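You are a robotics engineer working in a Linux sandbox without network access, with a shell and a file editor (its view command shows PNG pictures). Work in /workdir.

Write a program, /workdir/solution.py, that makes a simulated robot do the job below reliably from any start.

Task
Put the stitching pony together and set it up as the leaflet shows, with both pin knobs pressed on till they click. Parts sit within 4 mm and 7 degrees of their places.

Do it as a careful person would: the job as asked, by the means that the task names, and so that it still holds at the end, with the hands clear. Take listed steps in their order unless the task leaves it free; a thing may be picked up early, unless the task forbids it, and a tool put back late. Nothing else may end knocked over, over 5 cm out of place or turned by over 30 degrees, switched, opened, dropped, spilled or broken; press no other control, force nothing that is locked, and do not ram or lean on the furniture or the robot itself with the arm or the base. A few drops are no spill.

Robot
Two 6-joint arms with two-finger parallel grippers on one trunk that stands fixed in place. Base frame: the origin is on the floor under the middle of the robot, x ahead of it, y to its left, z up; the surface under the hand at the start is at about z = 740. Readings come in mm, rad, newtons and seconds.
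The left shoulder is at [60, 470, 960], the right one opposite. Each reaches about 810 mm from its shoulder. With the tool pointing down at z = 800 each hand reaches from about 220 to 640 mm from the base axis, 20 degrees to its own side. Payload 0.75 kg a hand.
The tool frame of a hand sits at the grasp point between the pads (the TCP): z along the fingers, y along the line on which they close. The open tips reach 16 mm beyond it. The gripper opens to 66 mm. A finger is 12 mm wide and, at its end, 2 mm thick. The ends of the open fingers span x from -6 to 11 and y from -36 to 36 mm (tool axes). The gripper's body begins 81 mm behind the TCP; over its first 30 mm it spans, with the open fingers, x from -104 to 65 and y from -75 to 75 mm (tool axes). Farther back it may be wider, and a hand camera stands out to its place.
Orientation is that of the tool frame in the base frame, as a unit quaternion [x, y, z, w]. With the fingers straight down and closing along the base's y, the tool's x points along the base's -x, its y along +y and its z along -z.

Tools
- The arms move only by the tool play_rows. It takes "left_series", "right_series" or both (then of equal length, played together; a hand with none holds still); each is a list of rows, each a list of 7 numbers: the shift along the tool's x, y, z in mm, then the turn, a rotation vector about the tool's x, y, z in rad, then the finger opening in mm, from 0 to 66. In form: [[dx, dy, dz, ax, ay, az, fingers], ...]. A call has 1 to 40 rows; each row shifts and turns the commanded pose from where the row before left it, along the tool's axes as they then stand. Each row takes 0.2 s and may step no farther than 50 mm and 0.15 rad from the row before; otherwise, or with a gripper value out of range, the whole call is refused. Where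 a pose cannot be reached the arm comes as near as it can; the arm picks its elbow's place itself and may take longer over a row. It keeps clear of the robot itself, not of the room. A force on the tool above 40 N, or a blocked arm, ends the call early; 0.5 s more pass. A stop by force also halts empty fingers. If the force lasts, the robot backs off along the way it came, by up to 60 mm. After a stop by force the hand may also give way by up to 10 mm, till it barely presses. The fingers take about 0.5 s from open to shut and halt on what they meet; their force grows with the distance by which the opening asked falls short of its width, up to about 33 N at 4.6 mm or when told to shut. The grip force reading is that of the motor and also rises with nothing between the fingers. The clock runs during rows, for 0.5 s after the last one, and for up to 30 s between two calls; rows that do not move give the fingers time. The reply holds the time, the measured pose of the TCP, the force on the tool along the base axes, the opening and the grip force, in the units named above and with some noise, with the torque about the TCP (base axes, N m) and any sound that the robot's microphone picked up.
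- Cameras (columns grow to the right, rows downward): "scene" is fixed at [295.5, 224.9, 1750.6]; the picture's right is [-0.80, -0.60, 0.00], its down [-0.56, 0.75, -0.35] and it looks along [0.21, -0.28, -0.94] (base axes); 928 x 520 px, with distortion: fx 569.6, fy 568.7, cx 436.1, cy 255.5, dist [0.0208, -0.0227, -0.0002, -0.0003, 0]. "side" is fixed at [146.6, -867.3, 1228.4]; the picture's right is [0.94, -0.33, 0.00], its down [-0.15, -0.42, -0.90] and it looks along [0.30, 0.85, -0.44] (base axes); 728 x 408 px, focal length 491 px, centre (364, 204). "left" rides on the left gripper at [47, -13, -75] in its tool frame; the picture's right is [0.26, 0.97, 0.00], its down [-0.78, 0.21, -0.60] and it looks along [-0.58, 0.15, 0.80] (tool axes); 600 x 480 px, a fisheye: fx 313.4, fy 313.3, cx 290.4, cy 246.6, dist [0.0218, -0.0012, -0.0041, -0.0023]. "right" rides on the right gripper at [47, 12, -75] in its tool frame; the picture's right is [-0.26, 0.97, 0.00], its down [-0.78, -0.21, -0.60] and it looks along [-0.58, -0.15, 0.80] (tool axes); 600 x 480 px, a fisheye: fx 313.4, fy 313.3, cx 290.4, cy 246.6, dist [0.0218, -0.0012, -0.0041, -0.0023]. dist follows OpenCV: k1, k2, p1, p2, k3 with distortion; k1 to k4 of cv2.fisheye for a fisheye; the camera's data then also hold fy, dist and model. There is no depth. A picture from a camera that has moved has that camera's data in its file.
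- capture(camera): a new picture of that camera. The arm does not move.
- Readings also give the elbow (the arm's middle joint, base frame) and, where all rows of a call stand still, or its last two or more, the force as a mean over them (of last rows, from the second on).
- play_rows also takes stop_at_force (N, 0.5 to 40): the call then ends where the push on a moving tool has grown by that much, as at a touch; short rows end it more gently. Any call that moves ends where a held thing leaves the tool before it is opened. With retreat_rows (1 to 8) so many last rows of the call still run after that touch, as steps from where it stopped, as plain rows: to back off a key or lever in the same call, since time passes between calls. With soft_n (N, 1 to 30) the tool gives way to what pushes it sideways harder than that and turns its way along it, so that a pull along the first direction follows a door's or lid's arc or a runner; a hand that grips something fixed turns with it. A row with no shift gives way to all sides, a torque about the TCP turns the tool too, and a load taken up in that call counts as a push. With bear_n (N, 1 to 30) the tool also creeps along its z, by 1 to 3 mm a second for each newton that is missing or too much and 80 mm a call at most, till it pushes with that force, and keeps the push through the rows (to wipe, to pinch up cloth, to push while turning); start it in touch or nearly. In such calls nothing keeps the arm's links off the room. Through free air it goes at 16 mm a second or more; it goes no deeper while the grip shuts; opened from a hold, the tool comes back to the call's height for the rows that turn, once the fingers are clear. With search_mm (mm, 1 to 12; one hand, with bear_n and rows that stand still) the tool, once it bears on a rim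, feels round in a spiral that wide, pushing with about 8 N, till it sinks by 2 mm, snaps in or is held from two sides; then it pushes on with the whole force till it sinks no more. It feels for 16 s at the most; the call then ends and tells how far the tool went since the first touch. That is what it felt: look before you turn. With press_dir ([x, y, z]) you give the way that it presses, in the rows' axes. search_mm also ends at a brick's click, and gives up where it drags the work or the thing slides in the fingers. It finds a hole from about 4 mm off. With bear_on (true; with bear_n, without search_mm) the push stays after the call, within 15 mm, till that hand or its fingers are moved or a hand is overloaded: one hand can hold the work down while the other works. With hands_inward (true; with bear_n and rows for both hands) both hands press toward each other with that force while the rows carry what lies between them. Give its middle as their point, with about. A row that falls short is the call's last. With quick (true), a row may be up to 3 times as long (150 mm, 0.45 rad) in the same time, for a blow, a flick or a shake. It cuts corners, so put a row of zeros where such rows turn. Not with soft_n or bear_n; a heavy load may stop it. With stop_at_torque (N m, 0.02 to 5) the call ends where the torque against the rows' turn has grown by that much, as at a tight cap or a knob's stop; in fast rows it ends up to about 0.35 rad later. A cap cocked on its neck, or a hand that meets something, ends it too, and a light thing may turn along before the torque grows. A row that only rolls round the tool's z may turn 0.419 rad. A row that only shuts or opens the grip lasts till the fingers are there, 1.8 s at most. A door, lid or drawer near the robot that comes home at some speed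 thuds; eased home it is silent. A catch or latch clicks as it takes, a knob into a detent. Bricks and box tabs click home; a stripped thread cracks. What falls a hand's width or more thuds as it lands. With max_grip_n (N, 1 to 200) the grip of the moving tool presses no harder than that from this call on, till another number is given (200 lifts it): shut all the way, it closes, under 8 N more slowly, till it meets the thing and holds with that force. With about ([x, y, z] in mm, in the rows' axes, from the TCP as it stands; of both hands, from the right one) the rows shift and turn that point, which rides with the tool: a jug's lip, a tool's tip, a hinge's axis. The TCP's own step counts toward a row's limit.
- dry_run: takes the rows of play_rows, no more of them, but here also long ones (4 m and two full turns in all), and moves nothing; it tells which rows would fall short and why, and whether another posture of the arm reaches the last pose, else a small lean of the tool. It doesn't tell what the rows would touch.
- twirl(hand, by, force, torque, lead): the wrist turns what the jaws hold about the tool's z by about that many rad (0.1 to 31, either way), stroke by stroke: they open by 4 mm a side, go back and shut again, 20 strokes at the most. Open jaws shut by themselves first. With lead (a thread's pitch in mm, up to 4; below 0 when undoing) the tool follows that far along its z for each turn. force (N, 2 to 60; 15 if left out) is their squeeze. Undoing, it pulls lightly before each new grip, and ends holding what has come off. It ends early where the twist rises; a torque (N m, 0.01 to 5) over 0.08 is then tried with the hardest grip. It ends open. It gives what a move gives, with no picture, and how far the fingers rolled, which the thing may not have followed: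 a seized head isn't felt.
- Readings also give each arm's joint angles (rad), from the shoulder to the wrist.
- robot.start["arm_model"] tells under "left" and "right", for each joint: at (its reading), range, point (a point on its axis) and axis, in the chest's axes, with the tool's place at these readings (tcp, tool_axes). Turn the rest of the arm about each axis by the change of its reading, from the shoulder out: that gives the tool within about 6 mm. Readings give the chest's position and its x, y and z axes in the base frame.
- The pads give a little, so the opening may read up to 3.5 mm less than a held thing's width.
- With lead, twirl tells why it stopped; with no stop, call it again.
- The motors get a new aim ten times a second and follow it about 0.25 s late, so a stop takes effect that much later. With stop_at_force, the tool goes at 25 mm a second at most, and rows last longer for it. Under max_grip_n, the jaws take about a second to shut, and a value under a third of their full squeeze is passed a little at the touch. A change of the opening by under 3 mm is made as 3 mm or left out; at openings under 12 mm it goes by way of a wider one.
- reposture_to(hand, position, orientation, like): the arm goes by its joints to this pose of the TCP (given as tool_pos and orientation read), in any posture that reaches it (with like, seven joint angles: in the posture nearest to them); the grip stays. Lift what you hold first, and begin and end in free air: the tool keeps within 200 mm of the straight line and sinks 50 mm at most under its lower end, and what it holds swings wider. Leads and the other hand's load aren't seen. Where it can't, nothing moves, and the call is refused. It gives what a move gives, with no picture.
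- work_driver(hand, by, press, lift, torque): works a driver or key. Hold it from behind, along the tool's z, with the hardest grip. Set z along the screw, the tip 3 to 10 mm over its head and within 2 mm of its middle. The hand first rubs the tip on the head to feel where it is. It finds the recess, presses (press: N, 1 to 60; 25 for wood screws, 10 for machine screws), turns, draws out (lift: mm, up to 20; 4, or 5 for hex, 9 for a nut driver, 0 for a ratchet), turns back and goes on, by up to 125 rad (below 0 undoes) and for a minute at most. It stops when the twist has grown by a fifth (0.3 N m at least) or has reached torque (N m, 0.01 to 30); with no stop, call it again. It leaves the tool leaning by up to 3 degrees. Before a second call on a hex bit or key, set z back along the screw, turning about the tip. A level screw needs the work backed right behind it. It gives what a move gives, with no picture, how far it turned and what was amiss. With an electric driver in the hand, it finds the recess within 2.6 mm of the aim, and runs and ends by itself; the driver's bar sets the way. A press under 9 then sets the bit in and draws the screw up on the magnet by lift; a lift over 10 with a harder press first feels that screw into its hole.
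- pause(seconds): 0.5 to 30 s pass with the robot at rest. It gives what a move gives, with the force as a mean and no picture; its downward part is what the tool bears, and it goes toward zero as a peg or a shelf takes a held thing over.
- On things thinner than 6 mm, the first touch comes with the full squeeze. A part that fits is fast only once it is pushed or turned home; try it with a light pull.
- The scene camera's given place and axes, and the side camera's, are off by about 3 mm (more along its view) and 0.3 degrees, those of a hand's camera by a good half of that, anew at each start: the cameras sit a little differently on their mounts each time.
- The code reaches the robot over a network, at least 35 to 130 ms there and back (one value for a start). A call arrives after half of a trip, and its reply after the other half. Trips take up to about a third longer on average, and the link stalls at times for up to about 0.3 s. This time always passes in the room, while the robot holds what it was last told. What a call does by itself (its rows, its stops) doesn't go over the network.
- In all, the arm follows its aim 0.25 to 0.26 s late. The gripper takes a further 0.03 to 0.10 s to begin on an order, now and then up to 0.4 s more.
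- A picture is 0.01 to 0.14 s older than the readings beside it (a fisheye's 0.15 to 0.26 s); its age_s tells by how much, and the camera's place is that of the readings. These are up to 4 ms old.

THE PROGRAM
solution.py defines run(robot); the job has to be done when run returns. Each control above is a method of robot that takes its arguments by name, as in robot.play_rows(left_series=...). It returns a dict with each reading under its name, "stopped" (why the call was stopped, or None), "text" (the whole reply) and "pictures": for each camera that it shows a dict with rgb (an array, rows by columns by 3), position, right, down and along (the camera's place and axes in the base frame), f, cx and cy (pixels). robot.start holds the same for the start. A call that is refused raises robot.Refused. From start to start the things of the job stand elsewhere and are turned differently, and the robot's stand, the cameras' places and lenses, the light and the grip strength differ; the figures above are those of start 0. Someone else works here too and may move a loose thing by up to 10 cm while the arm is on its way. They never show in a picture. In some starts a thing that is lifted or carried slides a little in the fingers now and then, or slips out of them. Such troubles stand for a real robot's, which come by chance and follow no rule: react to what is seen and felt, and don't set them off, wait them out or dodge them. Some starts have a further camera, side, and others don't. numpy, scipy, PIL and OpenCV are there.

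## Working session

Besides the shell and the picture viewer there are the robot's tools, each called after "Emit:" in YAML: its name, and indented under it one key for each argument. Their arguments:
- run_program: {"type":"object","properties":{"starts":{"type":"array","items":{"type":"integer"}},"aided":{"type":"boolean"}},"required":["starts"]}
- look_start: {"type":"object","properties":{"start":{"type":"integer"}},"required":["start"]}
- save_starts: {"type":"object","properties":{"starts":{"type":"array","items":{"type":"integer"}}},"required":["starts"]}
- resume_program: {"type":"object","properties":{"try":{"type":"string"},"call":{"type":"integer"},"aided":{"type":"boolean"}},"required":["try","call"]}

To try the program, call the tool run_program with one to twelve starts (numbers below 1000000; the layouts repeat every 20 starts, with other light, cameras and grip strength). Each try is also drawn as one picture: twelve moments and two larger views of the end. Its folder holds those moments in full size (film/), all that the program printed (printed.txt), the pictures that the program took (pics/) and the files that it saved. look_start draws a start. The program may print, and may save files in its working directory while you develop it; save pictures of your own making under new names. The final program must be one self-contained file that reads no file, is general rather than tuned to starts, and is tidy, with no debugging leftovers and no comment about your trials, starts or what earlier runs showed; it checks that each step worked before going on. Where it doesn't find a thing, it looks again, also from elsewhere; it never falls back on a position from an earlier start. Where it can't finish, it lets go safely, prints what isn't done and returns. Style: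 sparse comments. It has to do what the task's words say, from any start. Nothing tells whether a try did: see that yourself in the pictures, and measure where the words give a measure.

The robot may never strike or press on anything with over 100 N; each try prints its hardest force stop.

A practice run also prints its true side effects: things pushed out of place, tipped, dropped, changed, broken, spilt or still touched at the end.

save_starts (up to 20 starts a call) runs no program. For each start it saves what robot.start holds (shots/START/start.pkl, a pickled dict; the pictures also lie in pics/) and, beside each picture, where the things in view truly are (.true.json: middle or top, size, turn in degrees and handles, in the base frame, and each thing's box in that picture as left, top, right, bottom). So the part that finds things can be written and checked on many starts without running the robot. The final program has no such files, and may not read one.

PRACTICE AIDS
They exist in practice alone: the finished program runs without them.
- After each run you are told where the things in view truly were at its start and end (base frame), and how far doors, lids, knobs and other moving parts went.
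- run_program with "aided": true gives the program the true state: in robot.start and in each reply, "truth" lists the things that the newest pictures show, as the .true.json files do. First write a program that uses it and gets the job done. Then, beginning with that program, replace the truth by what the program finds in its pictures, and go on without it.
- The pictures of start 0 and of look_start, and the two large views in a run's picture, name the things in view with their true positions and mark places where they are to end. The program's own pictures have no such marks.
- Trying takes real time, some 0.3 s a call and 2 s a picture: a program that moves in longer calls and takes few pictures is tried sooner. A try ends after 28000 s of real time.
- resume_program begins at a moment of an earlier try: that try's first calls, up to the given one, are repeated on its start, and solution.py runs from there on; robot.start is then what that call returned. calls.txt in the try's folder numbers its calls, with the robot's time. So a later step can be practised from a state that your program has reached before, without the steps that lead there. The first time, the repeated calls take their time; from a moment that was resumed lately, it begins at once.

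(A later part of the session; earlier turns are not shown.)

```bash
cd /workdir; cat src/b_parts.py; cat src/d_view.py
```

```text
# ---------------------------------------------------------------- the kit

WALNUT, BEECH, RED, BLACK, STEEL, CREAM, BLUE, GOLD, ORANGE, YELLOW, GREEN, BENCH = range(12)

# Clouds of (r, b, g) = log of (red/green, blue/green, green) against the bench: mean, spread, slopes r:g, b:g, b:r.
COLOURS = {
    WALNUT: [((.32, -.23, -1.14), (.07, .04, .24), (-.01, .00, -.88)),
             ((.27, -.15, -.53), (.04, .03, .13), (-.10, -.01, -.84))],
    BEECH: [((.27, -.37, -.50), (.05, .05, .25), (-.05, -.02, -1.11)),
            ((.22, -.30, .07), (.03, .04, .10), (-.07, .02, -.68)),
            ((.12, -.26, .09), (.07, .04, .09), (-.02, .00, -.31))],
    RED: [((.79, -.12, -1.48), (.12, .04, .19), (-.07, .03, -.23)),
          ((.77, -.08, -.80), (.09, .03, .12), (-.41, .01, -.27))],
    BLACK: [((.05, -.03, -1.44), (.04, .04, .22), (-.07, .02, -.35)),
            ((.02, .01, -.80), (.03, .03, .23), (-.05, .02, -.37))],
    CREAM: [((.00, -.04, .31), (.05, .04, .10), (.10, -.19, -.83))],
    BLUE: [((-.22, .34, -1.15), (.08, .04, .15), (.03, -.09, -.68))],
    GOLD: [((.27, -.91, -.63), (.03, .16, .14), (.06, -.09, -4.04))],
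    ORANGE: [((.62, -.48, -.84), (.07, .06, .18), (.10, -.07, -1.58)),
             ((.49, -.38, -.24), (.10, .09, .13), (-.41, .19, -.77))],
    YELLOW: [((.19, -.64, -.41), (.03, .06, .21), (-.03, -.14, -1.25)),
             ((.06, -.45, .25), (.08, .07, .10), (.00, -.16, -1.40))],
    GREEN: [((-.19, -.19, -.73), (.06, .06, .28), (.07, .06, .49)),
            ((-.21, -.16, -.19), (.04, .03, .09), (.01, .00, .33))],
    BENCH: [((.01, -.01, -.48), (.06, .04, .23), (.06, -.06, -.88)),
            ((.00, .00, -.04), (.02, .02, .11), (.01, -.02, -.19))],
}


def about(middle, width):
    return middle - width / 2, middle + width / 2


def grid(x, y, z):
    return np.array(list(itertools.product(np.atleast_1d(x), np.atleast_1d(y), np.atleast_1d(z))), float)


class Kind:
    """A sort of thing: its shape, the half turns that leave it the same, and pinches as (axis, width, middles)."""

    def __init__(self, name, shape, halves=(), pinches=(), turned=False, leans=False):
        self.name, self.shape, self.pinches, self.turned, self.leans = name, shape, pinches, turned, leans
        self.fixture = not pinches
        turns = [np.eye(3)] + [rot(axis * np.pi) for axis in halves]
        self.alike = np.array([self.about_middle(R) for R in turns])
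        if turned:
            self.alike = np.array([S @ pose(R=rz(a)) for S in self.alike for a in np.arange(24) * np.pi / 12])
        self.mats = np.unique(shape.face_mat)
        self.rests = []
        for T in [pose(-shape.centre * [1, 1, 0])] + shape.rests():
            if all((S[:3, :3] @ T[2, :3]) @ U[2, :3] < .985 for U in self.rests for S in self.alike):
                self.rests.append(T)

    def about_middle(self, R):
        return pose(self.shape.middle - R @ self.shape.middle, R)

    def apart(self, A, B):
        """Distance and angle between two poses, allowing for the symmetries."""
        D = inv(A) @ B @ self.alike
        cosine = D[:, 2, 2] if self.turned else (np.trace(D[:, :3, :3], axis1=1, axis2=2) - 1) / 2
        return norm(apply(A, self.shape.middle) - apply(B, self.shape.middle)), np.arccos(np.clip(cosine.max(), -1, 1))


def jaw_section(*corners):
    return Piece([(x, y, z) for x, z in corners for y in span(43.8)], BEECH)


def bar_handle():
    outline = [(31.5, 16.8)] + [(75.5 + 12 * np.sin(a), 4.8 + 12 * np.cos(a)) for a in np.linspace(0, np.pi / 2, 6)]
    return Piece([(x, side * y, z) for x, y in outline for side in (1, -1) for z in (.1, 13.9)], BEECH)


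def reel(name, thread):
    shape = Shape(cylinder(19, 0, 3, CREAM), cylinder(17.8, 3, 46, thread), cylinder(19, 46, 49, CREAM),
                  cylinder(5.5, 0, 49))
    return Kind(name, shape, [EX], [(EY, 37, grid(0, 0, (24.5, 33))), (EZ, 49, grid(0, 10, 24.5))], turned=True)


BASE = Kind('base', Shape(
    box(320, 110, (1.5, 23.8), WALNUT), box(91.4, 71.7, (23.8, 41.6), WALNUT), box(15.5, 31.5, (28.5, 41.6)),
    *[box(about(x, 17.5), 45.5, (13.5, 41.6)) for x in (-24, 24)],
    *[cylinder(7.6, 7.5, 23.8, at=(-128, y)) for y in (-28, 28)],
    cylinder(9.7, 7.5, 23.8, at=(126, 27)), box(about(126, 35.7), about(-26, 23.7), (16.6, 23.8))))
BASE_BY_MORTISES = Kind('base', BASE.shape, [], [(EX, 30.5, grid(0, (-10, 0, 10), (33, 37)))])
BASE_BY_WALL = Kind('base', BASE.shape, [], [(EX, 13, grid((-39.2, 39.2), (-12, -6, 0, 6, 12), (33, 37)))])
SPACER = Kind('spacer', Shape(
    box(31, 43.8, (12, 81.8), WALNUT), box(13.6, 29.7, (.2, 12), WALNUT), box(31, 22, about(48, 16.1))),
    [EZ], [(EY, 43.8, grid((-7, 0, 7), 0, (30, 48, 68))), (EX, 31, grid(0, (-10, 0, 10), (26, 69)))], leans=True)
JAW = Kind('jaw', Shape(
    jaw_section((-8, .6), (8, .6), (8, 112), (-8, 112)), jaw_section((8, 112), (-8, 112), (9, 142), (19.7, 142)),
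    jaw_section((9, 142), (19.7, 142), (9, 167.3), (19.7, 167.3)), box(16, 21.9, about(64, 16))),
    [], [(EY, 43.8, np.vstack([grid(0, 0, (20, 45, 65, 85, 105)), [(7, 0, 127), (14.3, 0, 150)]])),
         (EX, 16, grid(0, (-12, 0, 12), (20, 42, 86, 102))), (EX, 10.7, grid(14.3, (-12, 0, 12), 155))], leans=True)
COVER = Kind('cover', Shape(box(18, 50.5, (0, 22.6), RED), box(12.6, 45.6, (0, 19.3))),
             [EZ], [(EY, 50.5, np.vstack([grid(0, 0, 12), grid((-4, 0, 4), 0, 17)])),
                    (EX, 18, grid(0, (-14, 0, 14), (12, 18)))])
BAR = Kind('draw bar', Shape(
    bar_handle(), stack([(-87.5, 13.7, about(7, 8.4)), (-80.9, 19.8, (0, 14)), (31.5, 19.8, (0, 14))], BEECH, axis=0),
    box((-63.8, -44.3), 9, (0, 14))),
    [EX], [(EY, 33.6, grid((42, 56, 70), 0, (7, 10))), (EY, 19.8, grid((-25, 0, 20), 0, 7)),
           (EZ, 13.8, grid((45, 72), (-8, 0, 8), 7))])
WASHER = Kind('washer', Shape(box(11.8, 39.6, (0, 33.6), BLACK), box(11.8, 22.4, about(16.8, 16.3))),
              [EX, EY, EZ], [(EY, 39.6, grid((-2, 0), 0, (16.8, 24))), (EX, 11.8, grid(0, (-10, 0, 10), 29)),
                             (EZ, 33.6, grid(0, (0, 10), 16.8))])
WEDGE = Kind('wedge', Shape(box(16.8, 19.6, (30.2, 55.6), WALNUT), stack([(0, 9, 8), (30.2, 17.2, 8)], WALNUT)),
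             [EZ], [(EY, 19.6, grid(0, 0, (41, 47))), (EX, 16.8, grid(0, 0, (41, 47)))])
PIN = Kind('reel pin', Shape(cylinder(7, 0, 16, STEEL), lathe([(16, 4.95), (75.8, 4.95), (77.3, 3.45)], STEEL)),
           [], [(EY, 9.9, grid(0, 0, (36, 50, 64)))], turned=True)
BLUE_REEL, GOLD_REEL = reel('blue reel', BLUE), reel('gold reel', GOLD)
KNOB = Kind('knob', Shape(lathe([(0, 10.45), (12.7, 10.45), (16.4, 8.3), (18, 2)], BLACK), cylinder(5.2, 0, 11)),
            [], [(EY, 20.9, grid(0, 0, (8, 11)))], turned=True)
NEEDLE_CASE = Kind('needle case', Shape(lathe([(0, 8.9), (59.8, 8.9), (62, 7.5)], ORANGE)),
                   [], [(EY, 17.8, grid(0, 0, (34, 48)))], turned=True)
WAX = Kind('beeswax', Shape(box(33.5, 21.5, (0, 23.4), YELLOW)),
           [EX, EY, EZ], [(EY, 21.5, grid(0, 0, (12, 17))), (EX, 33.5, grid(0, 0, (12, 17))),
                          (EZ, 23.4, grid(0, (0, 5), 11.7))])
RACK = Kind('rack', Shape(box(230, 71.7, (0, 24), GREEN),
                          *[box(about(x, w), 18.3, (7, 24)) for x, w in ((78, 46.3), (0, 46.3), (-78, 32.3))]))
TRAY = Kind('pin tray', Shape(box(190, 52, (0, 24), GREEN), box(about(72, 15.3), 9.7, (7, 24)),
                              *[cylinder(r, 7, 24, at=(x, 0)) for x, r in ((-72, 8), (-26, 8), (22, 10))]))
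TRAY_PINS = (pose((-72, 0, 7)), pose((-26, 0, 7)))
UNKNOWN = Shape(cylinder(90, 0, 120, BLACK), step=8)
LEAFLET = Kind('leaflet', Shape(stack([(3, (0, 4), 420), (263, (147, 151), 420)], CREAM), step=4))


class Seat:
    """Where a part goes in its holder: it comes in over the travel against out, guided by its host, locked by its key."""

    def __init__(self, holder, kind, T, travel, host=None, out=EZ, force=9., straddle=0., shorts=()):
        self.holder, self.kind, self.T, self.travel, self.host, self.out = holder, kind, T, travel, host, unit(out)
        self.force, self.straddle, self.shorts, self.upright = force, straddle, shorts, self.out[2] > .9
        self.thing, self.key, self.settled, self.clicked = None, None, None, kind is not KNOB
        self.charge, self.troubles, self.mends = 0., 0, 0
        self.deep = travel - {BAR: 35, WASHER: 19, WEDGE: 3.5}.get(kind, min(travel / 2, 12))

    @property
    def locked(self):
        return self.clicked if self.kind is KNOB else self.key is not None and self.key.settled is not None

    @property
    def outward(self):
        return self.holder.pose[:3, :3] @ self.out

    @property
    def guide(self):
        return self.host.thing if self.host and self.host.thing else self.holder

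    def place(self, s=0.):
        """The part's pose in the room when it still has s to go."""
        T = shifted(self.T, self.out * s)
        return self.guide.pose @ (T if self.guide is self.holder else inv(self.host.T) @ T)

    def gauge(self, T):
        """How far a part at T has to go, how far it is off to the side, and by what angle."""
        d = apply(T, self.kind.shape.middle) - apply(self.place(), self.kind.shape.middle)
        return d @ self.outward, norm(np.cross(d, self.outward)), self.kind.apart(self.place(), T)[1]


def leaflet_steps(base):
    seat = functools.partial(Seat, base)
    spacer = seat(SPACER, pose((0, 0, 29.6)), 12)
    jaws = [seat(JAW, pose((-24, 0, 13.6)), 28), seat(JAW, pose((24, 0, 13.6), rz(np.pi)), 28)]
    covers = [seat(COVER, jaw.T @ pose((14.4, 0, 148.2)), 20, jaw) for jaw in jaws]
    bar = seat(BAR, pose((.8, 0, 70)), 119, out=EX, force=3, shorts=(20, 45, 70))
    washer = seat(WASHER, pose((-38.2, 0, 60.2)), 55, bar, -EX, 6, 31, (15, 30))
    wedge = seat(WEDGE, pose((-54, 0, 53.6)), 30, bar, (-.05, 0, 1), 27)
    pins = [seat(PIN, pose((-128, y, 8)), 16) for y in (28, -28)]
    reels = [seat(kind, pin.T @ pose(EZ * 16.3), 61, pin, straddle=22) for kind, pin in zip((BLUE_REEL, GOLD_REEL), pins)]
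    knobs = [seat(KNOB, pin.T @ pose(EZ * 67.6), 10, pin) for pin in pins]
    for locked, key in zip([spacer, *jaws, bar, washer, *pins, *reels], [bar] * 3 + [wedge] * 2 + reels + knobs):
        locked.key = key
    return [[spacer], jaws, covers, [bar], [washer], [wedge], pins, reels, knobs,
            [seat(NEEDLE_CASE, pose((126, 27, 7.5)), 16.5), seat(WAX, pose((126, -26, 16.6)), 7.5)]]


def rack_seats(rack):
    return [Seat(rack, JAW, pose((x, 0, 6.4), rz(a * DEG)), 17) for x in (0, 78) for a in (90, -90)]
# ---------------------------------------------------------------- pictures

GAMMA = 2.
BINS = np.array([56, 56, 20])
FEATURE_LO = np.array([-.55, -1.5, -2.3])
FEATURE_HI = np.array([1.35, .95, .75])


def colour_features(rgb, grey):
    c = np.log(np.asarray(rgb, np.float32) / grey.astype(np.float32) + np.float32(.08)) - np.float32(np.log(1.08))
    return np.stack([c[..., 0] - c[..., 1], c[..., 2] - c[..., 1], c[..., 1]], -1)


def colour_table():
    """The chance of each material for every bin of the colour features."""
    axes = [FEATURE_LO[i] + (np.arange(BINS[i]) + .5) * (FEATURE_HI[i] - FEATURE_LO[i]) / BINS[i] for i in range(3)]
    cells = grid(*axes)
    density = np.zeros((BENCH + 1, len(cells)))
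    for mat, blobs in COLOURS.items():
        for mean, spread, slope in blobs:
            d = (cells - mean) @ np.array([[1, -slope[2], 0], [0, 1, 0], [-slope[0], -slope[1], 1]])
            density[mat] += (1 + ((d / spread) ** 2).sum(1) / 10) ** -6.5 / np.prod(spread) / len(blobs)
    rivals = density.sum(0) + density[BENCH] * (density != density[BENCH])
    return np.float32(density / ((density + rivals) / 2 + .15))


COLOUR_TABLE = colour_table()


class View:
    """One picture with its lens and, for each pixel, the chance of each material."""

    def __init__(self, name, picture, grey=None):
        self.name, self.lens, self.nominal = name, Lens(picture), camera_pose(picture)
        self.rgb = np.ascontiguousarray(picture['rgb'])
        self.image = cv2.GaussianBlur(self.rgb.astype(np.float32), (0, 0), .6)
        self.grey = self._bench_grey(grey)
        bins = (colour_features(self.image, self.grey) - FEATURE_LO) * (BINS / (FEATURE_HI - FEATURE_LO))
        bins = np.clip(bins.astype(np.int32), 0, BINS - 1)
        self.bins = ((bins[..., 0] * BINS[1] + bins[..., 1]) * BINS[2] + bins[..., 2]).astype(np.uint16)

    def _bench_grey(self, usual):
        """The colour of the bench; from picture to picture, little but its brightness changes."""
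        spots = grid(np.arange(270, 700, 9.), np.arange(-450, 240, 9.), TABLE)
        uv = self.lens.project(apply(inv(self.nominal), spots))
        uv = uv[self.lens.sees(uv)].astype(int)
        uv = uv[np.unique(uv // 6, axis=0, return_index=True)[1]]
        for c in (self.image[uv[:, 1], uv[:, 0]], self.image[::8, ::8].reshape(-1, 3)):
            c = c[(c.max(1) < 1.45 * c.min(1)) & (c.min(1) > 35)]
            if usual is not None:
                change = np.log(c / usual)
                c = c[(norm(change - change[:, 1:2]) < .08) & (np.abs(change[:, 1]) < .4)]
            if len(c) > 60:
                c = c[c[:, 1] > .62 * np.percentile(c[:, 1], 85)]
                tint = c / c[:, 1:2]
                return np.median(c[norm(tint - np.median(tint, 0)) <= np.median(norm(tint - np.median(tint, 0)))], 0)
            if usual is not None:
                return usual
        return np.full(3, 140.)

    def gleam(self):
        """The chance of steel, which shows as a grey streak: paler than the bench when it lies, duller when it stands."""
        pale, wide = (self.image / np.float32(self.grey)).min(2), np.ones((15, 15), np.uint8)
        bright = np.clip(np.minimum(cv2.morphologyEx(pale, cv2.MORPH_TOPHAT, wide), pale - .95) / .12 - .5, 0, 1)
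        dull = cv2.blur(cv2.morphologyEx(pale, cv2.MORPH_BLACKHAT, wide) * self.chance(BENCH) * (pale > .4), (3, 3))
        k = 5 if self.lens.fisheye else 3
        return np.maximum(cv2.dilate(bright, wide[:k, :k]), np.clip(dull / .14 - .4, 0, .85))

    def chance(self, mat, uv=None):
        if uv is None:
            return self.gleam() if mat == STEEL else COLOUR_TABLE[mat][self.bins]
        u = np.clip(np.rint(uv[..., 0]).astype(int), 0, self.lens.size[0] - 1)
        v = np.clip(np.rint(uv[..., 1]).astype(int), 0, self.lens.size[1] - 1)
        return COLOUR_TABLE[mat, self.bins[v, u]]

    def profiles(self, uv, normal, mat, reach, step):
        """Along each normal: the offsets (px), colours, strength of the edges, and how much of mat ends there."""
        s = np.arange(-np.ceil(reach), np.ceil(reach) + .1, step)
        line = (uv[:, None] + s[:, None] * normal[:, None]).astype(np.float32)
        side = (normal[:, None, ::-1] * [1, -1]).astype(np.float32)
        profile = sum(cv2.remap(self.image, line + k * side, None, cv2.INTER_LINEAR, borderMode=cv2.BORDER_REPLICATE)
                      for k in np.float32([-1, 0, 1])) / 3
        n = int(1 / step)
        rise = np.zeros(profile.shape[:2], np.float32)
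        rise[:, n:-n] = norm(profile[:, 2 * n:] - profile[:, :-2 * n])
        strength = rise / (.25 * self.grey.mean() + .75 * cv2.blur(profile.mean(2), (4 * n + 1, 1)))
        strength[:, 1:-1] *= (rise[:, 1:-1] >= rise[:, :-2]) & (rise[:, 1:-1] > rise[:, 2:])
        filled = cv2.blur(self.chance(np.maximum(mat, 0)[:, None], line), (3 * n | 1, 1))
        drop, k = np.zeros_like(filled), 3 * n // 2 + n
        drop[:, k:-k] = filled[:, :-2 * k] - filled[:, 2 * k:]
        return s, profile, np.minimum(strength, 1.), np.where(mat[:, None] < 0, np.float32(.6), np.clip(drop, 0, 1))

    def find_edges(self, uv, normal, mat, spread):
        """Offset (px) along each normal to the likeliest edge, and its strength; mat is what lies behind it or -1."""
        s, profile, strength, drop = self.profiles(uv, normal, mat, min(2.5 * spread.max() + 4, 14), .5)
        score = np.sqrt(strength) * (.25 + .75 * drop) * np.exp(-.5 * (s / spread[:, None]) ** 2)
        best, rows = np.clip(score.argmax(1), 1, len(s) - 2), np.arange(len(uv))
        near = np.clip(best[:, None] + np.arange(-4, 5), 0, len(s) - 1)
        light = np.diff(profile[rows[:, None], near] ** GAMMA, axis=1)
        change = np.maximum((light * light[:, 3:5].sum(1)[:, None]).sum(2), 0) ** 2 + 1e-9
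        offset = s[best] + .5 * (change @ np.arange(-3.5, 4)) / change.sum(1)
        found = (np.abs(offset) < 2.5 * spread + 1) & (drop[rows, best] > .15)
        return offset, strength[rows, best] * found


class Outline:
    """The edge points of one body that a camera can see."""

    def __init__(self, view, camera, bodies, k, spacing=3., blockers=()):
        shape, T = bodies[k]
        to_camera = inv(camera) @ T
        eye = inv(to_camera)[:3, 3]
        sight = shape.points - eye
        rng = norm(sight)
        sight /= rng[:, None]
        f1, f2 = (shape.n1 * sight).sum(1), (shape.n2 * sight).sum(1)
        across = np.cross(shape.tangent, sight)
        keep = np.where(shape.smooth, (f1 * f2 < 0) & ~shape.hollow,
                        (shape.outward * sight).sum(1) < (shape.sharpness + .1) * norm(across))
        keep &= shape.rank * spacing < shape.gap * norm(across) * view.lens.f[0] / rng
        i = np.flatnonzero(keep)
        P = apply(to_camera, shape.points[i])
        i = i[view.lens.sees(view.lens.project(P), 5) & (P[:, 2] > 10)]
        self.index, self.mat, self.crease, self.weight = i, np.zeros(0, int), np.zeros(0), np.zeros(0)
        self.points = self.tangent = np.zeros((0, 3))
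        if not len(i):
            return
        across = unit(across[i] * np.where((across[i] * shape.outward[i]).sum(1) < 0, -1, 1)[:, None])
        pixel = (rng[i] / view.lens.f[0])[:, None]
        spots = np.vstack([shape.points[i] + a * pixel * across for a in (0, -1.2, 2)])
        depth, who, mat = (a.reshape(3, -1) for a in cast(bodies, camera[:3, 3], unit(spots - eye) @ T[:3, :3].T))
        seen = (depth[0] > rng[i] - .8) & ~((who[1:] != k) & (depth[1:] < rng[i] - 3)).any(0) & (who[1] == k)
        if len(blockers):
            seen &= (cast(blockers, camera[:3, 3], sight[i] @ T[:3, :3].T)[0] > rng[i])
        pale = (mat[1] == CREAM) & (shape is not LEAFLET.shape)
        behind = np.where((mat[1] != mat[2]) & (mat[1] != STEEL) & ~pale, mat[1], -1)
        self.weight = np.where(pale & (mat[2] < 0) | (mat[1] == mat[2]), .4, 1)[seen]
        sharp = (who[2] != k) | (np.abs(np.minimum(depth[2], 1e4) - depth[1]) > 8 * pixel[:, 0]) | (mat[1] != mat[2])
        self.index, self.mat = i[seen], behind[seen]
        self.crease = np.where(sharp, 90, shape.crease[i])[seen]
        self.points = shape.points[self.index]
        self.tangent = np.cross(sight[i], across)[seen]

    def project(self, lens, to_camera):
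        """Pixels, outward normals, and how each pixel moves along its normal with the point in the camera frame."""
        P = apply(to_camera, self.points)
        uv = lens.project(P)
        J = np.stack([(lens.project(P + .05 * e) - uv) / .05 for e in np.eye(3)], -1)
        along = unit((J @ (self.tangent @ to_camera[:3, :3].T)[:, :, None])[..., 0])
        normal = along[:, ::-1] * [1, -1]
        return uv, normal, (normal[:, None] @ J)[:, 0]
```

```bash
cd /workdir; cat src/e_fit.py; cat dev/sv.py; cat dev/wrap.py; cat dev/t29.py; cat dev/show.py
```

```text
# ---------------------------------------------------------------- fitting shapes to pictures

RNG = np.random.default_rng(1)


def spread_of(T, shift, turn, centre=np.zeros(3), axes=np.eye(3)):
    """Covariance, in T's own axes, of shifts and of turns about a point of it, both given along outer axes."""
    A = adjoint(pose(centre, T[:3, :3].T @ axes))
    return A @ np.diag(np.r_[np.broadcast_to(shift, 3), np.broadcast_to(turn, 3) * DEG] ** 2 + 1e-12) @ A.T


def silhouette(view, camera, shape, T, mask, value):
    for piece in shape.pieces:
        if piece.mat is not None:
            ends = piece.verts[np.array(piece.edges)[:, :2]]
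            P = (ends[:, 0] + np.linspace(0, 1, 7)[:, None, None] * (ends[:, 1] - ends[:, 0])).reshape(-1, 3)
            P = apply(inv(camera) @ T, P)
            P = P[P[:, 2] > .25 * norm(P)]
            if len(P) > 2:
                cv2.fillConvexPoly(mask, cv2.convexHull(np.int32(np.rint(view.lens.project(P)))), value)


class Evidence:
    """How well each pixel of a shot speaks for a kind, leaving out what other bodies account for."""

    # Weights against and for, over: bare table, backdrop, print, a body of another colour, one of the same colour.
    SAY = np.float32([[1, .3, .5, .25, .3], [1, .05, .3, 1, 0]])

    def __init__(self, shot, kind, others, blur=.8):
        self.shot, self.kind = shot, kind
        width, height = shot.lens.size
        taken = np.zeros((height, width), np.uint8)
        alike = [STEEL, CREAM, BLACK] if STEEL in kind.mats else kind.mats
        bodies = [(shape, T, 2 if shape is LEAFLET.shape and STEEL not in alike else 3 + int(np.isin(shape.mats, alike).any()))
                  for shape, T in others + shot.blockers]
        for shape, T, value in sorted(bodies, key=lambda b: b[2]):
            silhouette(shot, shot.pose, shape, T, taken, value)
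        taken = np.maximum(cv2.dilate(taken, np.ones((3, 3), np.uint8)), shot.backdrop())
        self.maps = np.zeros((len(kind.mats), height, width), np.float32)
        for i, mat in enumerate(kind.mats):
            E = 2 * shot.chance(mat) - 1
            E *= self.SAY[(E > 0) * 1, taken]
            self.maps[i] = cv2.GaussianBlur(E * shot.lens.field, (0, 0), blur)

    def at(self, P, layer=0):
        uv = np.rint(self.shot.lens.project(P)).astype(np.int32)
        width, height = self.shot.lens.size
        return self.maps[layer, np.clip(uv[..., 1], 0, height - 1), np.clip(uv[..., 0], 0, width - 1)]

    def votes(self, spots):
        P = apply(inv(self.shot.pose), spots).astype(np.float32)
        return self.at(P, np.arange(len(self.maps))[:, None]).max(0)

    def _sample(self, Ts, count):
        """Evidence at points of the surface, and of a grown copy of it, each with the area that it shows."""
        shape = self.kind.shape
        X = (inv(self.shot.pose) @ Ts).astype(np.float32)
        turn, shift = X[:, :3, :3].transpose(0, 2, 1), X[:, None, :3, 3]
        face, normal = shape.face[:count], shape.face_normal[:count]
        layer = np.searchsorted(self.kind.mats, shape.face_mat[:count])
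        grown = 1 + max(9, shape.radius / 4) / (shape.hi - shape.lo)
        P = np.float32(face) @ turn + shift
        area = np.maximum(-(P * (np.float32(normal) @ turn)).sum(-1) / norm(P), 0) * np.float32(shape.area / count)
        rim = np.float32(shape.middle + (face - shape.middle) * grown) @ turn + shift
        return self.at(P, layer), area, self.at(rim, layer), area * np.float32(grown.prod() * norm(normal / grown))

    def score(self, Ts, count=150):
        """For many poses: the area (mm^2) that agrees in colour, less that of a rim around it."""
        inner, area, outer, grown = self._sample(Ts, count)
        return 1.6 * (inner * area).sum(1) - 1.35 * (outer * grown).sum(1) * area.sum(1) / grown.sum(1)

    def fill(self, T):
        inner, area, outer, grown = self._sample(T[None], 400)
        return np.array([(inner * area).sum(), (np.abs(inner) * area).sum(),
                         (outer * grown).sum() - (inner * area).sum(), grown.sum() - area.sum()])

    def worth(self, T):
        pixel = norm(apply(T, self.kind.shape.middle) - self.shot.pose[:3, 3]) / self.shot.lens.f[0]
        return self.fill(T)[0] / pixel ** .7


def scatter(Ts, cov, scale):
    values, vectors = np.linalg.eigh(cov)
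    d = (RNG.normal(size=(len(Ts), 6)) * np.sqrt(np.maximum(values, 0))) @ vectors.T * scale
    return Ts @ poses(d[:, :3], Rotation.from_rotvec(d[:, 3:]).as_matrix())


def shake(Ts, middle, shift, turn, scale):
    """Random shifts and turns about the middle, along the room's axes."""
    R = Rotation.from_rotvec(RNG.normal(size=(len(Ts), 3)) * turn * scale).as_matrix() @ Ts[:, :3, :3]
    centre = Ts[:, :3, :3] @ middle + Ts[:, :3, 3] + RNG.normal(size=(len(Ts), 3)) * shift * scale
    return poses(centre - R @ middle, R)


def climb(score, Ts, vary, rounds=10, brood=16):
    """Improves each pose by random trials of shrinking size; returns them best first."""
    Ts, best = Ts.copy(), score(Ts)
    for k in range(rounds):
        trials = vary(np.repeat(Ts, brood, 0), .12 ** (k / rounds) * RNG.uniform(.2, 1, (len(Ts) * brood, 1)))
        marks = score(trials).reshape(len(Ts), brood)
        better = marks.max(1) > best
        Ts[better] = trials.reshape(len(Ts), brood, 4, 4)[np.arange(len(Ts)), marks.argmax(1)][better]
        best = np.maximum(best, marks.max(1))
    order = np.argsort(-best)
    return Ts[order], best[order]


class Fit:
    """A shape drawn onto the edges in some shots, from a first guess, under a prior about T."""

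    def __init__(self, shape, T, cov, shots, others, guess=None, reach=None):
        self.T = T if guess is None else guess
        stiffness = np.linalg.inv(cov)
        search = cov if reach is None else reach
        for _ in range(3):
            bodies = others + [(shape, self.T)]
            self.outlines = [(s, Outline(s, s.pose, bodies, len(others), 3.5, s.blockers)) for s in shots]
            moved = self._agree(stiffness, between(T, self.T), search)
            if moved < 2:
                break
            search = search * .3
        for spread in (1.5, 1.1, .95):
            H, g = self._measure(spread)
            step = np.linalg.solve(H + stiffness, g - stiffness @ between(T, self.T))
            self.T, self.H, self.g = stepped(self.T, step), H, g - H @ step
        self.share = self.hits / max(self.points, 1)

    def _lines(self):
        for shot, outline in self.outlines:
            if len(outline.index) >= 4:
                X = inv(shot.pose) @ self.T
                uv, normal, G = outline.project(shot.lens, X)
                G = G @ X[:3, :3]
                yield shot, outline, uv, normal, np.c_[G, np.cross(outline.points, G)]

    def _agree(self, stiffness, strayed, search):
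        """From many starts at once, slides the outline to where most of it lies on edges; gives the move (px)."""
        lines = list(self._lines())
        if not lines:
            return 0.
        J = np.vstack([line[-1] for line in lines])
        haze = min(np.percentile(((J @ search) * J).sum(1), 80) ** .5, 14)
        if haze < .8:
            return 0.
        marks, starts = [], int(20 + 10 * haze)
        for shot, outline, uv, normal, _ in lines:
            s, _, strength, drop = shot.profiles(uv, normal, outline.mat, 3 * haze + 5, 1.)
            marks.append(np.minimum(strength / .25, 1) * (strength > .08) * (.1 + drop) * (outline.crease >= 40)[:, None])
        marks, rows = np.vstack(marks).astype(np.float32), np.arange(len(J))
        squares, trust = (J[:, :, None] * J[:, None]).reshape(-1, 36), min(1, 60 / len(J))
        d = RNG.multivariate_normal(np.zeros(6), search, starts, check_valid='ignore') * np.linspace(0, 1.6, starts)[:, None]
        for width in np.repeat(np.geomspace(max(haze / 2.5, 1), .9, 4), 2):
            bell = np.exp(-.5 * ((s[:, None] - s) / width) ** 2).astype(np.float32)
            mass, moment = marks @ bell, (marks * s.astype(np.float32)) @ bell
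            at = np.clip(np.rint(d @ J.T - s[0]).astype(int), 0, len(s) - 1)
            weight = np.minimum(mass[rows, at], 1)
            target = moment[rows, at] / (mass[rows, at] + 1e-9)
            gain = 3 * trust / width ** 2
            d = np.linalg.solve(gain * (weight @ squares).reshape(-1, 6, 6) + stiffness,
                                (gain * (weight * target) @ J - stiffness @ strayed)[:, :, None])[..., 0]
        best = d[np.argmax(trust * weight.sum(1) - .4 * (((d + strayed) @ stiffness) * (d + strayed)).sum(1))]
        self.T = stepped(self.T, best)
        return np.percentile(np.abs(J @ best), 90)

    def _measure(self, spread):
        H, g = np.zeros((6, 6)), np.zeros(6)
        self.points = self.hits = self.inner_hits = 0
        for shot, outline, uv, normal, J in self._lines():
            play = np.maximum(.5 * norm(J[:, :3]), 1)
            offset, strength = shot.find_edges(uv, normal, outline.mat, spread * play)
            rim, good = outline.crease >= 90, (strength > .08) & (outline.crease >= 40)
            weight = good * (np.minimum(strength / .3, 1) / (1 + (offset / (.8 * spread * play)) ** 2) / play) ** 2 / .4
            near = good * np.minimum(strength / .2, outline.weight) * np.exp(-.5 * (offset / play) ** 2)
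            self.points, self.hits = self.points + outline.weight[rim].sum(), self.hits + near[rim].sum()
            self.inner_hits += near[~rim].sum()
            # Blur and shadow move all rims in or out alike, and no model is exact: both cap what one shot can tell.
            J = np.c_[J, rim]
            h, b = J.T @ (J * weight[:, None]), J.T @ (weight * offset)
            h[6, 6] += 1 / .35 ** 2
            h, b = h[:6, :6] - np.outer(h[:6, 6], h[6, :6]) / h[6, 6], b[:6] - h[:6, 6] * b[6] / h[6, 6]
            X, centre = inv(shot.pose) @ self.T, outline.points.mean(0)
            P = apply(X, outline.points)
            pixel, size = norm(P).mean() / shot.lens.f[0], norm(outline.points - centre).mean() + 1
            across = np.hypot(.12, .25 * pixel)
            floor = spread_of(X, [across, across, 2.5 * across], np.hypot(.05, across / size / DEG), centre,
                              turn_onto(EZ, P.mean(0)))
            damp = np.linalg.inv(np.eye(6) + h @ floor)
            H, g = H + damp @ h, g + damp @ b
        return (H + H.T) / 2, g
from P import *
import pickle, glob, json, time
SH={'left':np.array([60.,470,960]),'right':np.array([60.,-470,960])}
def load(s): return pickle.load(open(glob.glob(f'/workdir/runs/01[01]_start{s}/log.pkl')[0],'rb'))
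def truth(s): return json.load(open(f'/workdir/shots/{s % 20}/pics/000_scene.true.json'))['things']
def shots(s, W=None):
    W = W or Scene(SH); out=[]
    for name,pic,rd in load(s):
        for h,(q,w) in rd.items(): W.limbs[h].read(q,w)
        out.append(Shot(W,name,pic))
    return W,out
def draw(shot, bodies, scale=1., blockers=False, label=None, colours=None):
    im=cv2.resize(shot.rgb[:,:,::-1],None,fx=scale,fy=scale,interpolation=cv2.INTER_CUBIC)
    for k in range(len(bodies)):
        o=Outline(shot,shot.pose,bodies,k,3/scale,shot.blockers)
        if len(o.index):
            for u,v in (shot.lens.project(apply(inv(shot.pose)@bodies[k][1],o.points))+.5)*scale-.5: cv2.circle(im,(int(u*16),int(v*16)),11,colours[k] if colours else (255,255,0),-1,cv2.LINE_AA,4)
    if blockers:
        m=np.zeros(shot.rgb.shape[:2],np.uint8)
        for sh,T in shot.blockers: silhouette(shot,shot.pose,sh,T,m,1)
        m=cv2.resize(m,im.shape[1::-1],interpolation=cv2.INTER_NEAREST); im[cv2.morphologyEx(m,cv2.MORPH_GRADIENT,np.ones((2,2),np.uint8))>0]=(0,255,255)
    if label is not None: cv2.putText(im,str(label),(5,20),0,.7,(0,255,255),2)
    return im
def sheet(ims,cols,fn,size=None):
    h=max(i.shape[0] for i in ims); w=max(i.shape[1] for i in ims)
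    if size: w,h=size; ims=[cv2.resize(i,None,fx=min(w/i.shape[1],h/i.shape[0]),fy=min(w/i.shape[1],h/i.shape[0]),interpolation=cv2.INTER_AREA)[:h,:w] for i in ims]
    ims=[np.pad(i,((0,h-i.shape[0]),(0,w-i.shape[1]),(0,0))) for i in ims]
    while len(ims)%cols: ims.append(ims[0]*0)
    cv2.imwrite(fn,np.vstack([np.hstack(ims[i:i+cols]) for i in range(0,len(ims),cols)]))
KINDS={k.name:k for k in (BASE,RACK,TRAY,BAR,JAW,SPACER,COVER,BLUE_REEL,GOLD_REEL,NEEDLE_CASE,WAX,WEDGE,WASHER,KNOB,PIN,LEAFLET)}
def world(s):
    d=pickle.load(open(f'/workdir/dev/w{s}.pkl','rb')); W=Scene(SH); W.edge,W.clutter,W.unsafe=d['edge'],d['clutter'],d['unsafe']
    for k,(n,T) in enumerate(d['things']): (W.things[k] if k<19 else W.add(KINDS[n])).put(T)
    for h,(a,z,c) in d['limbs'].items(): l=W.limbs[h]; l.shoulder.T,l.joints.zeros,l.camera.T=a,z,c
    return W
def plan_view(W,extra=(),k=.36,label=''):
    im=np.full((int(760*k),int(1400*k),3),200,np.uint8); px=lambda P: np.int32(np.c_[(720-P[:,1])*k,(960-P[:,0])*k])
    for P,c in ((W.unsafe,(170,170,170)),(W.clutter,(255,0,255))):
        for u,v in px(P): cv2.circle(im,(int(u),int(v)),1,c,-1)
    cols=[(20,50,110),(60,160,230),(0,0,230),(0,0,0),(120,120,120),(255,255,255),(230,0,0),(0,130,130),(0,90,255),(0,230,230),(0,160,0)]
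    for sh,T in sorted(W.bodies()+list(extra),key=lambda b:apply(b[1],b[0].middle)[2]-1000*(b[0] is LEAFLET.shape)):
        for p in sh.pieces:
            if p.mat is not None: cv2.fillConvexPoly(im,cv2.convexHull(px(apply(T,p.verts))),cols[sh.mats[1] if len(sh.mats)==4 and sh.mats[0]==CREAM else p.mat])
    cv2.line(im,(0,int((960-W.edge[0])*k)),(2000,int((960-W.edge[0])*k)),(0,0,0)); cv2.putText(im,str(label),(5,20),0,.7,(0,0,200),2); return im
# ---- dev wrapper
import pickle as _pk, time as _time, json as _json, os as _os, traceback as _tb
np.set_printoptions(suppress=True, precision=2, linewidth=220, floatmode='fixed')
_S = dict(calls=0, pics=0, t=0.)
def _f(x):
    if isinstance(x, Exception) and not isinstance(x, Trouble): return 'CRASH ' + _tb.format_exc()[-1500:].replace('\n', '|')
    if isinstance(x, (float, np.floating)): return '%.2f' % x
    if isinstance(x, np.ndarray): return '[' + ' '.join('%.1f' % v for v in x.ravel()) + ']'
    if isinstance(x, (tuple, list)): return '(' + ' '.join(map(_f, x)) + ')'
    return str(x).replace('\n', '|')
_KINDS = {k: v for k, v in globals().items() if isinstance(v, Kind)}
_FIX = {**_KINDS, **{k + '.shape': v.shape for k, v in _KINDS.items()}, 'PALM': PALM, 'UNK': UNKNOWN, 'UL': UPPER_LINK, 'FL': FORE_LINK, 'F1': FINGER_SHADOWS[1], 'F2': FINGER_SHADOWS[-1]}
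_FIX.update({'class.' + k: v for k, v in list(globals().items()) if isinstance(v, type) and v.__module__ == Kind.__module__})
class _P(_pk.Pickler):
    ids = {id(v): k for k, v in _FIX.items()}
    def persistent_id(self, o): return 'robot' if isinstance(o, _Robot) else self.ids.get(id(o))
class _U(_pk.Unpickler):
    def persistent_load(self, k): return _S.get('robot') if k == 'robot' else _FIX[k]
def note(*a):
    if isinstance(a[0], np.ndarray): return
    if isinstance(a[0], Shot):
        s = a[0]; s.refresh()
        with open('shots.pkl', 'ab') as f: _P(f).dump(dict(n=s.number, call=_S['calls'], name=s.name, pose=s.pose, bodies=s.world.bodies(), blockers=s.blockers))
        return
    with open('log.txt', 'a') as f: f.write('%d/%d %s\n' % (_S['calls'], _S['pics'], ' '.join(map(_f, a))))
class _Robot:
    def __init__(self, r): self.r, self.start, self.Refused = r, r.start, r.Refused
    def __getattr__(self, name):
        def call(**k):
            _S['calls'] += 1
            out = getattr(self.r, name)(**k)
            if name == 'capture':
                _S['pics'] += 1
                if 'heard' in (out.get('text') or ''): note('  TEXT capture', out['text'][-200:])
                if _S['pics'] == 1: note('  KEYS', list(out), out.get('text'))
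                p = dict(out['pictures'][k['camera']]); ok, buf = cv2.imencode('.png', p.pop('rgb'), [cv2.IMWRITE_PNG_COMPRESSION, 1])
                _os.makedirs('my', exist_ok=True); _pk.dump((p, buf), open('my/%d.pkl' % _S['pics'], 'wb'))
            else:
                _S['t'] = out.get('t', _S['t'])
                odd = [l for l in out['text'].split('\n') if not l.startswith(('t:', 'left_', 'right_', 'chest', 'left joints', 'right joints', 'stopped'))]
                if odd or out['stopped']: note('  TEXT', out['stopped'], odd)
            return out
        return call
_shoot = Rig.shoot
def _shoot2(self, name):
    s = _shoot(self, name); s.number = _S['pics']; return s
Rig.shoot = _shoot2
_advance = Job.advance
def _advance2(self):
    if not any(a.held for a in self.arms.values()):
        with open('snap%d.pkl' % _S['calls'], 'wb') as f: _P(f).dump((self, {k: _S[k] for k in ('calls', 'pics')}))
    note('== advance', 'cpu', _time.process_time(), 't', _S['t'])
    if _S['calls'] > _CFG.get('calls', 3000): return False
    if _CFG.get('seats') is not None and sum(t.seat is not None for t in self.scene.parts) >= _CFG['seats']: return False
    return _advance(self)
Job.advance = _advance2
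_run = run
def run(robot):
    global _CFG, Job
    cv2.setNumThreads(1)
    _CFG = _json.load(open('/workdir/dev/cfg.json'))
    _S['robot'] = robot = _Robot(robot)
    if _CFG.get('resume'):
        job, st = _U(open(_CFG['resume'], 'rb')).load(); _S.update(st)
        [(a.__dict__.setdefault('pushing', None), a.__dict__.setdefault('told', a.opening)) for a in job.arms.values()]; [s.__dict__.update({k: v for k, v in n.__dict__.items() if k not in s.__dict__ or k in ('force', 'out', 'T', 'lean', 'deep')}) for s, n in zip(job.seats, [x for st in leaflet_steps(None) for x in st])]
        job.take(robot.start); Job = lambda r: job
    import builtins; builtins.print = lambda *a: note('PRINT', *a)
    try: _run(robot)
    except Exception: note('CRASH', _tb.format_exc()[-1500:])
    note('== end', 'cpu', _time.process_time(), 't', _S['t'])
"""t29.py run snap partindex pics... : search for a part in recorded pictures"""
from sv import *
import sys
run=glob.glob('/workdir/runs/'+sys.argv[1]+'*')[0]; R=records(run); job=snap(f'{run}/snap{sys.argv[2]}.pkl'); W=job.scene; th=W.parts[int(sys.argv[3])]
S=[]
for n in map(int,sys.argv[4:]):
    p=picture(run,n); name=R[n]['name'] if n in R else ('scene' if p['rgb'].shape[1]>800 else 'side')
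    s=Shot(W,name,p)
    if n in R: s.pose,s.blockers=R[n]['pose'],R[n]['blockers']
    S.append(s)
last=th.middle; th.seat and (th.seat.__dict__.update(key=None)); th.lose()
for near,reach in ((None,np.inf),(last,140)):
    t=time.time(); th.found=False; ok=W.seek(th,S,near,reach,True,.3); print(th.kind.name,ok,th.merit,th.middle,th.pose[:3,2],time.time()-t)
ims=[draw(s,[(th.shape,th.pose)]) for s in S]+[cv2.cvtColor(np.uint8(255*s.chance(th.kind.mats[0])),cv2.COLOR_GRAY2BGR) for s in S]
sheet(ims,len(S),'/workdir/v/a.png',(500,400))
"""show.py run n[:cx,cy,half] ... -> v/a.png"""
from sv import *
import sys
run=glob.glob('/workdir/runs/'+sys.argv[1]+'*')[0]; R=records(run); ims=[]
for a in sys.argv[2:]:
    raw=a.endswith('r'); a=a.rstrip('r'); n,_,box=a.partition(':'); n=int(n); d=R.get(n); v=View('x',picture(run,n))
    k=1. if not box else 300/int(box.split(',')[2])
    if d: v.pose,v.blockers=d['pose'],d['blockers']
    im=draw(v,d['bodies'] if d and not raw else [],k)
    if box:
        cx,cy,h=map(int,box.split(',')); x0,y0=max(int((cx-h)*k),0),max(int((cy-.8*h)*k),0); im=im[y0:y0+480,x0:x0+600].copy()
    cv2.putText(im,str(n),(5,20),0,.7,(0,255,255),2); ims.append(im)
sheet(ims,min(len(ims),3),'/workdir/v/a.png',(600,480) if len(ims)>1 else None)
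```

```bash
cd /workdir/dev; cat P.py | head -40; python3 show.py 056_start217 415r 416r 417r 418r 419r 429r
```

```text
import os; os.environ["OMP_NUM_THREADS"]=os.environ["OPENBLAS_NUM_THREADS"]="1"
import glob as _g
for _f in sorted(_g.glob('/workdir/src/[a-z]_*.py')): exec(compile(open(_f).read(), _f, 'exec'))
np.set_printoptions(suppress=True, precision=2, linewidth=200)
exec(compile(open('/workdir/dev/wrap.py').read(),'/workdir/dev/wrap.py','exec'))
import __main__ as _m
for _k,_v in list(globals().items()):
    if isinstance(_v,type): setattr(_m,_k,_v)
def snap(path): return _U(open(path,'rb')).load()[0]
def records(run):
    f=open(run+'/shots.pkl','rb'); out={}
    while True:
        try: d=_U(f).load(); out[d['n']]=d
        except EOFError: return out
def picture(run,n):
    p,buf=_pk.load(open(f'{run}/my/{n}.pkl','rb')); p['rgb']=cv2.imdecode(buf,1); return p
def note(*a):
    if not isinstance(a[0],Shot) and os.environ.get('V'): print(*map(_f,a))
Job.advance = _advance
```

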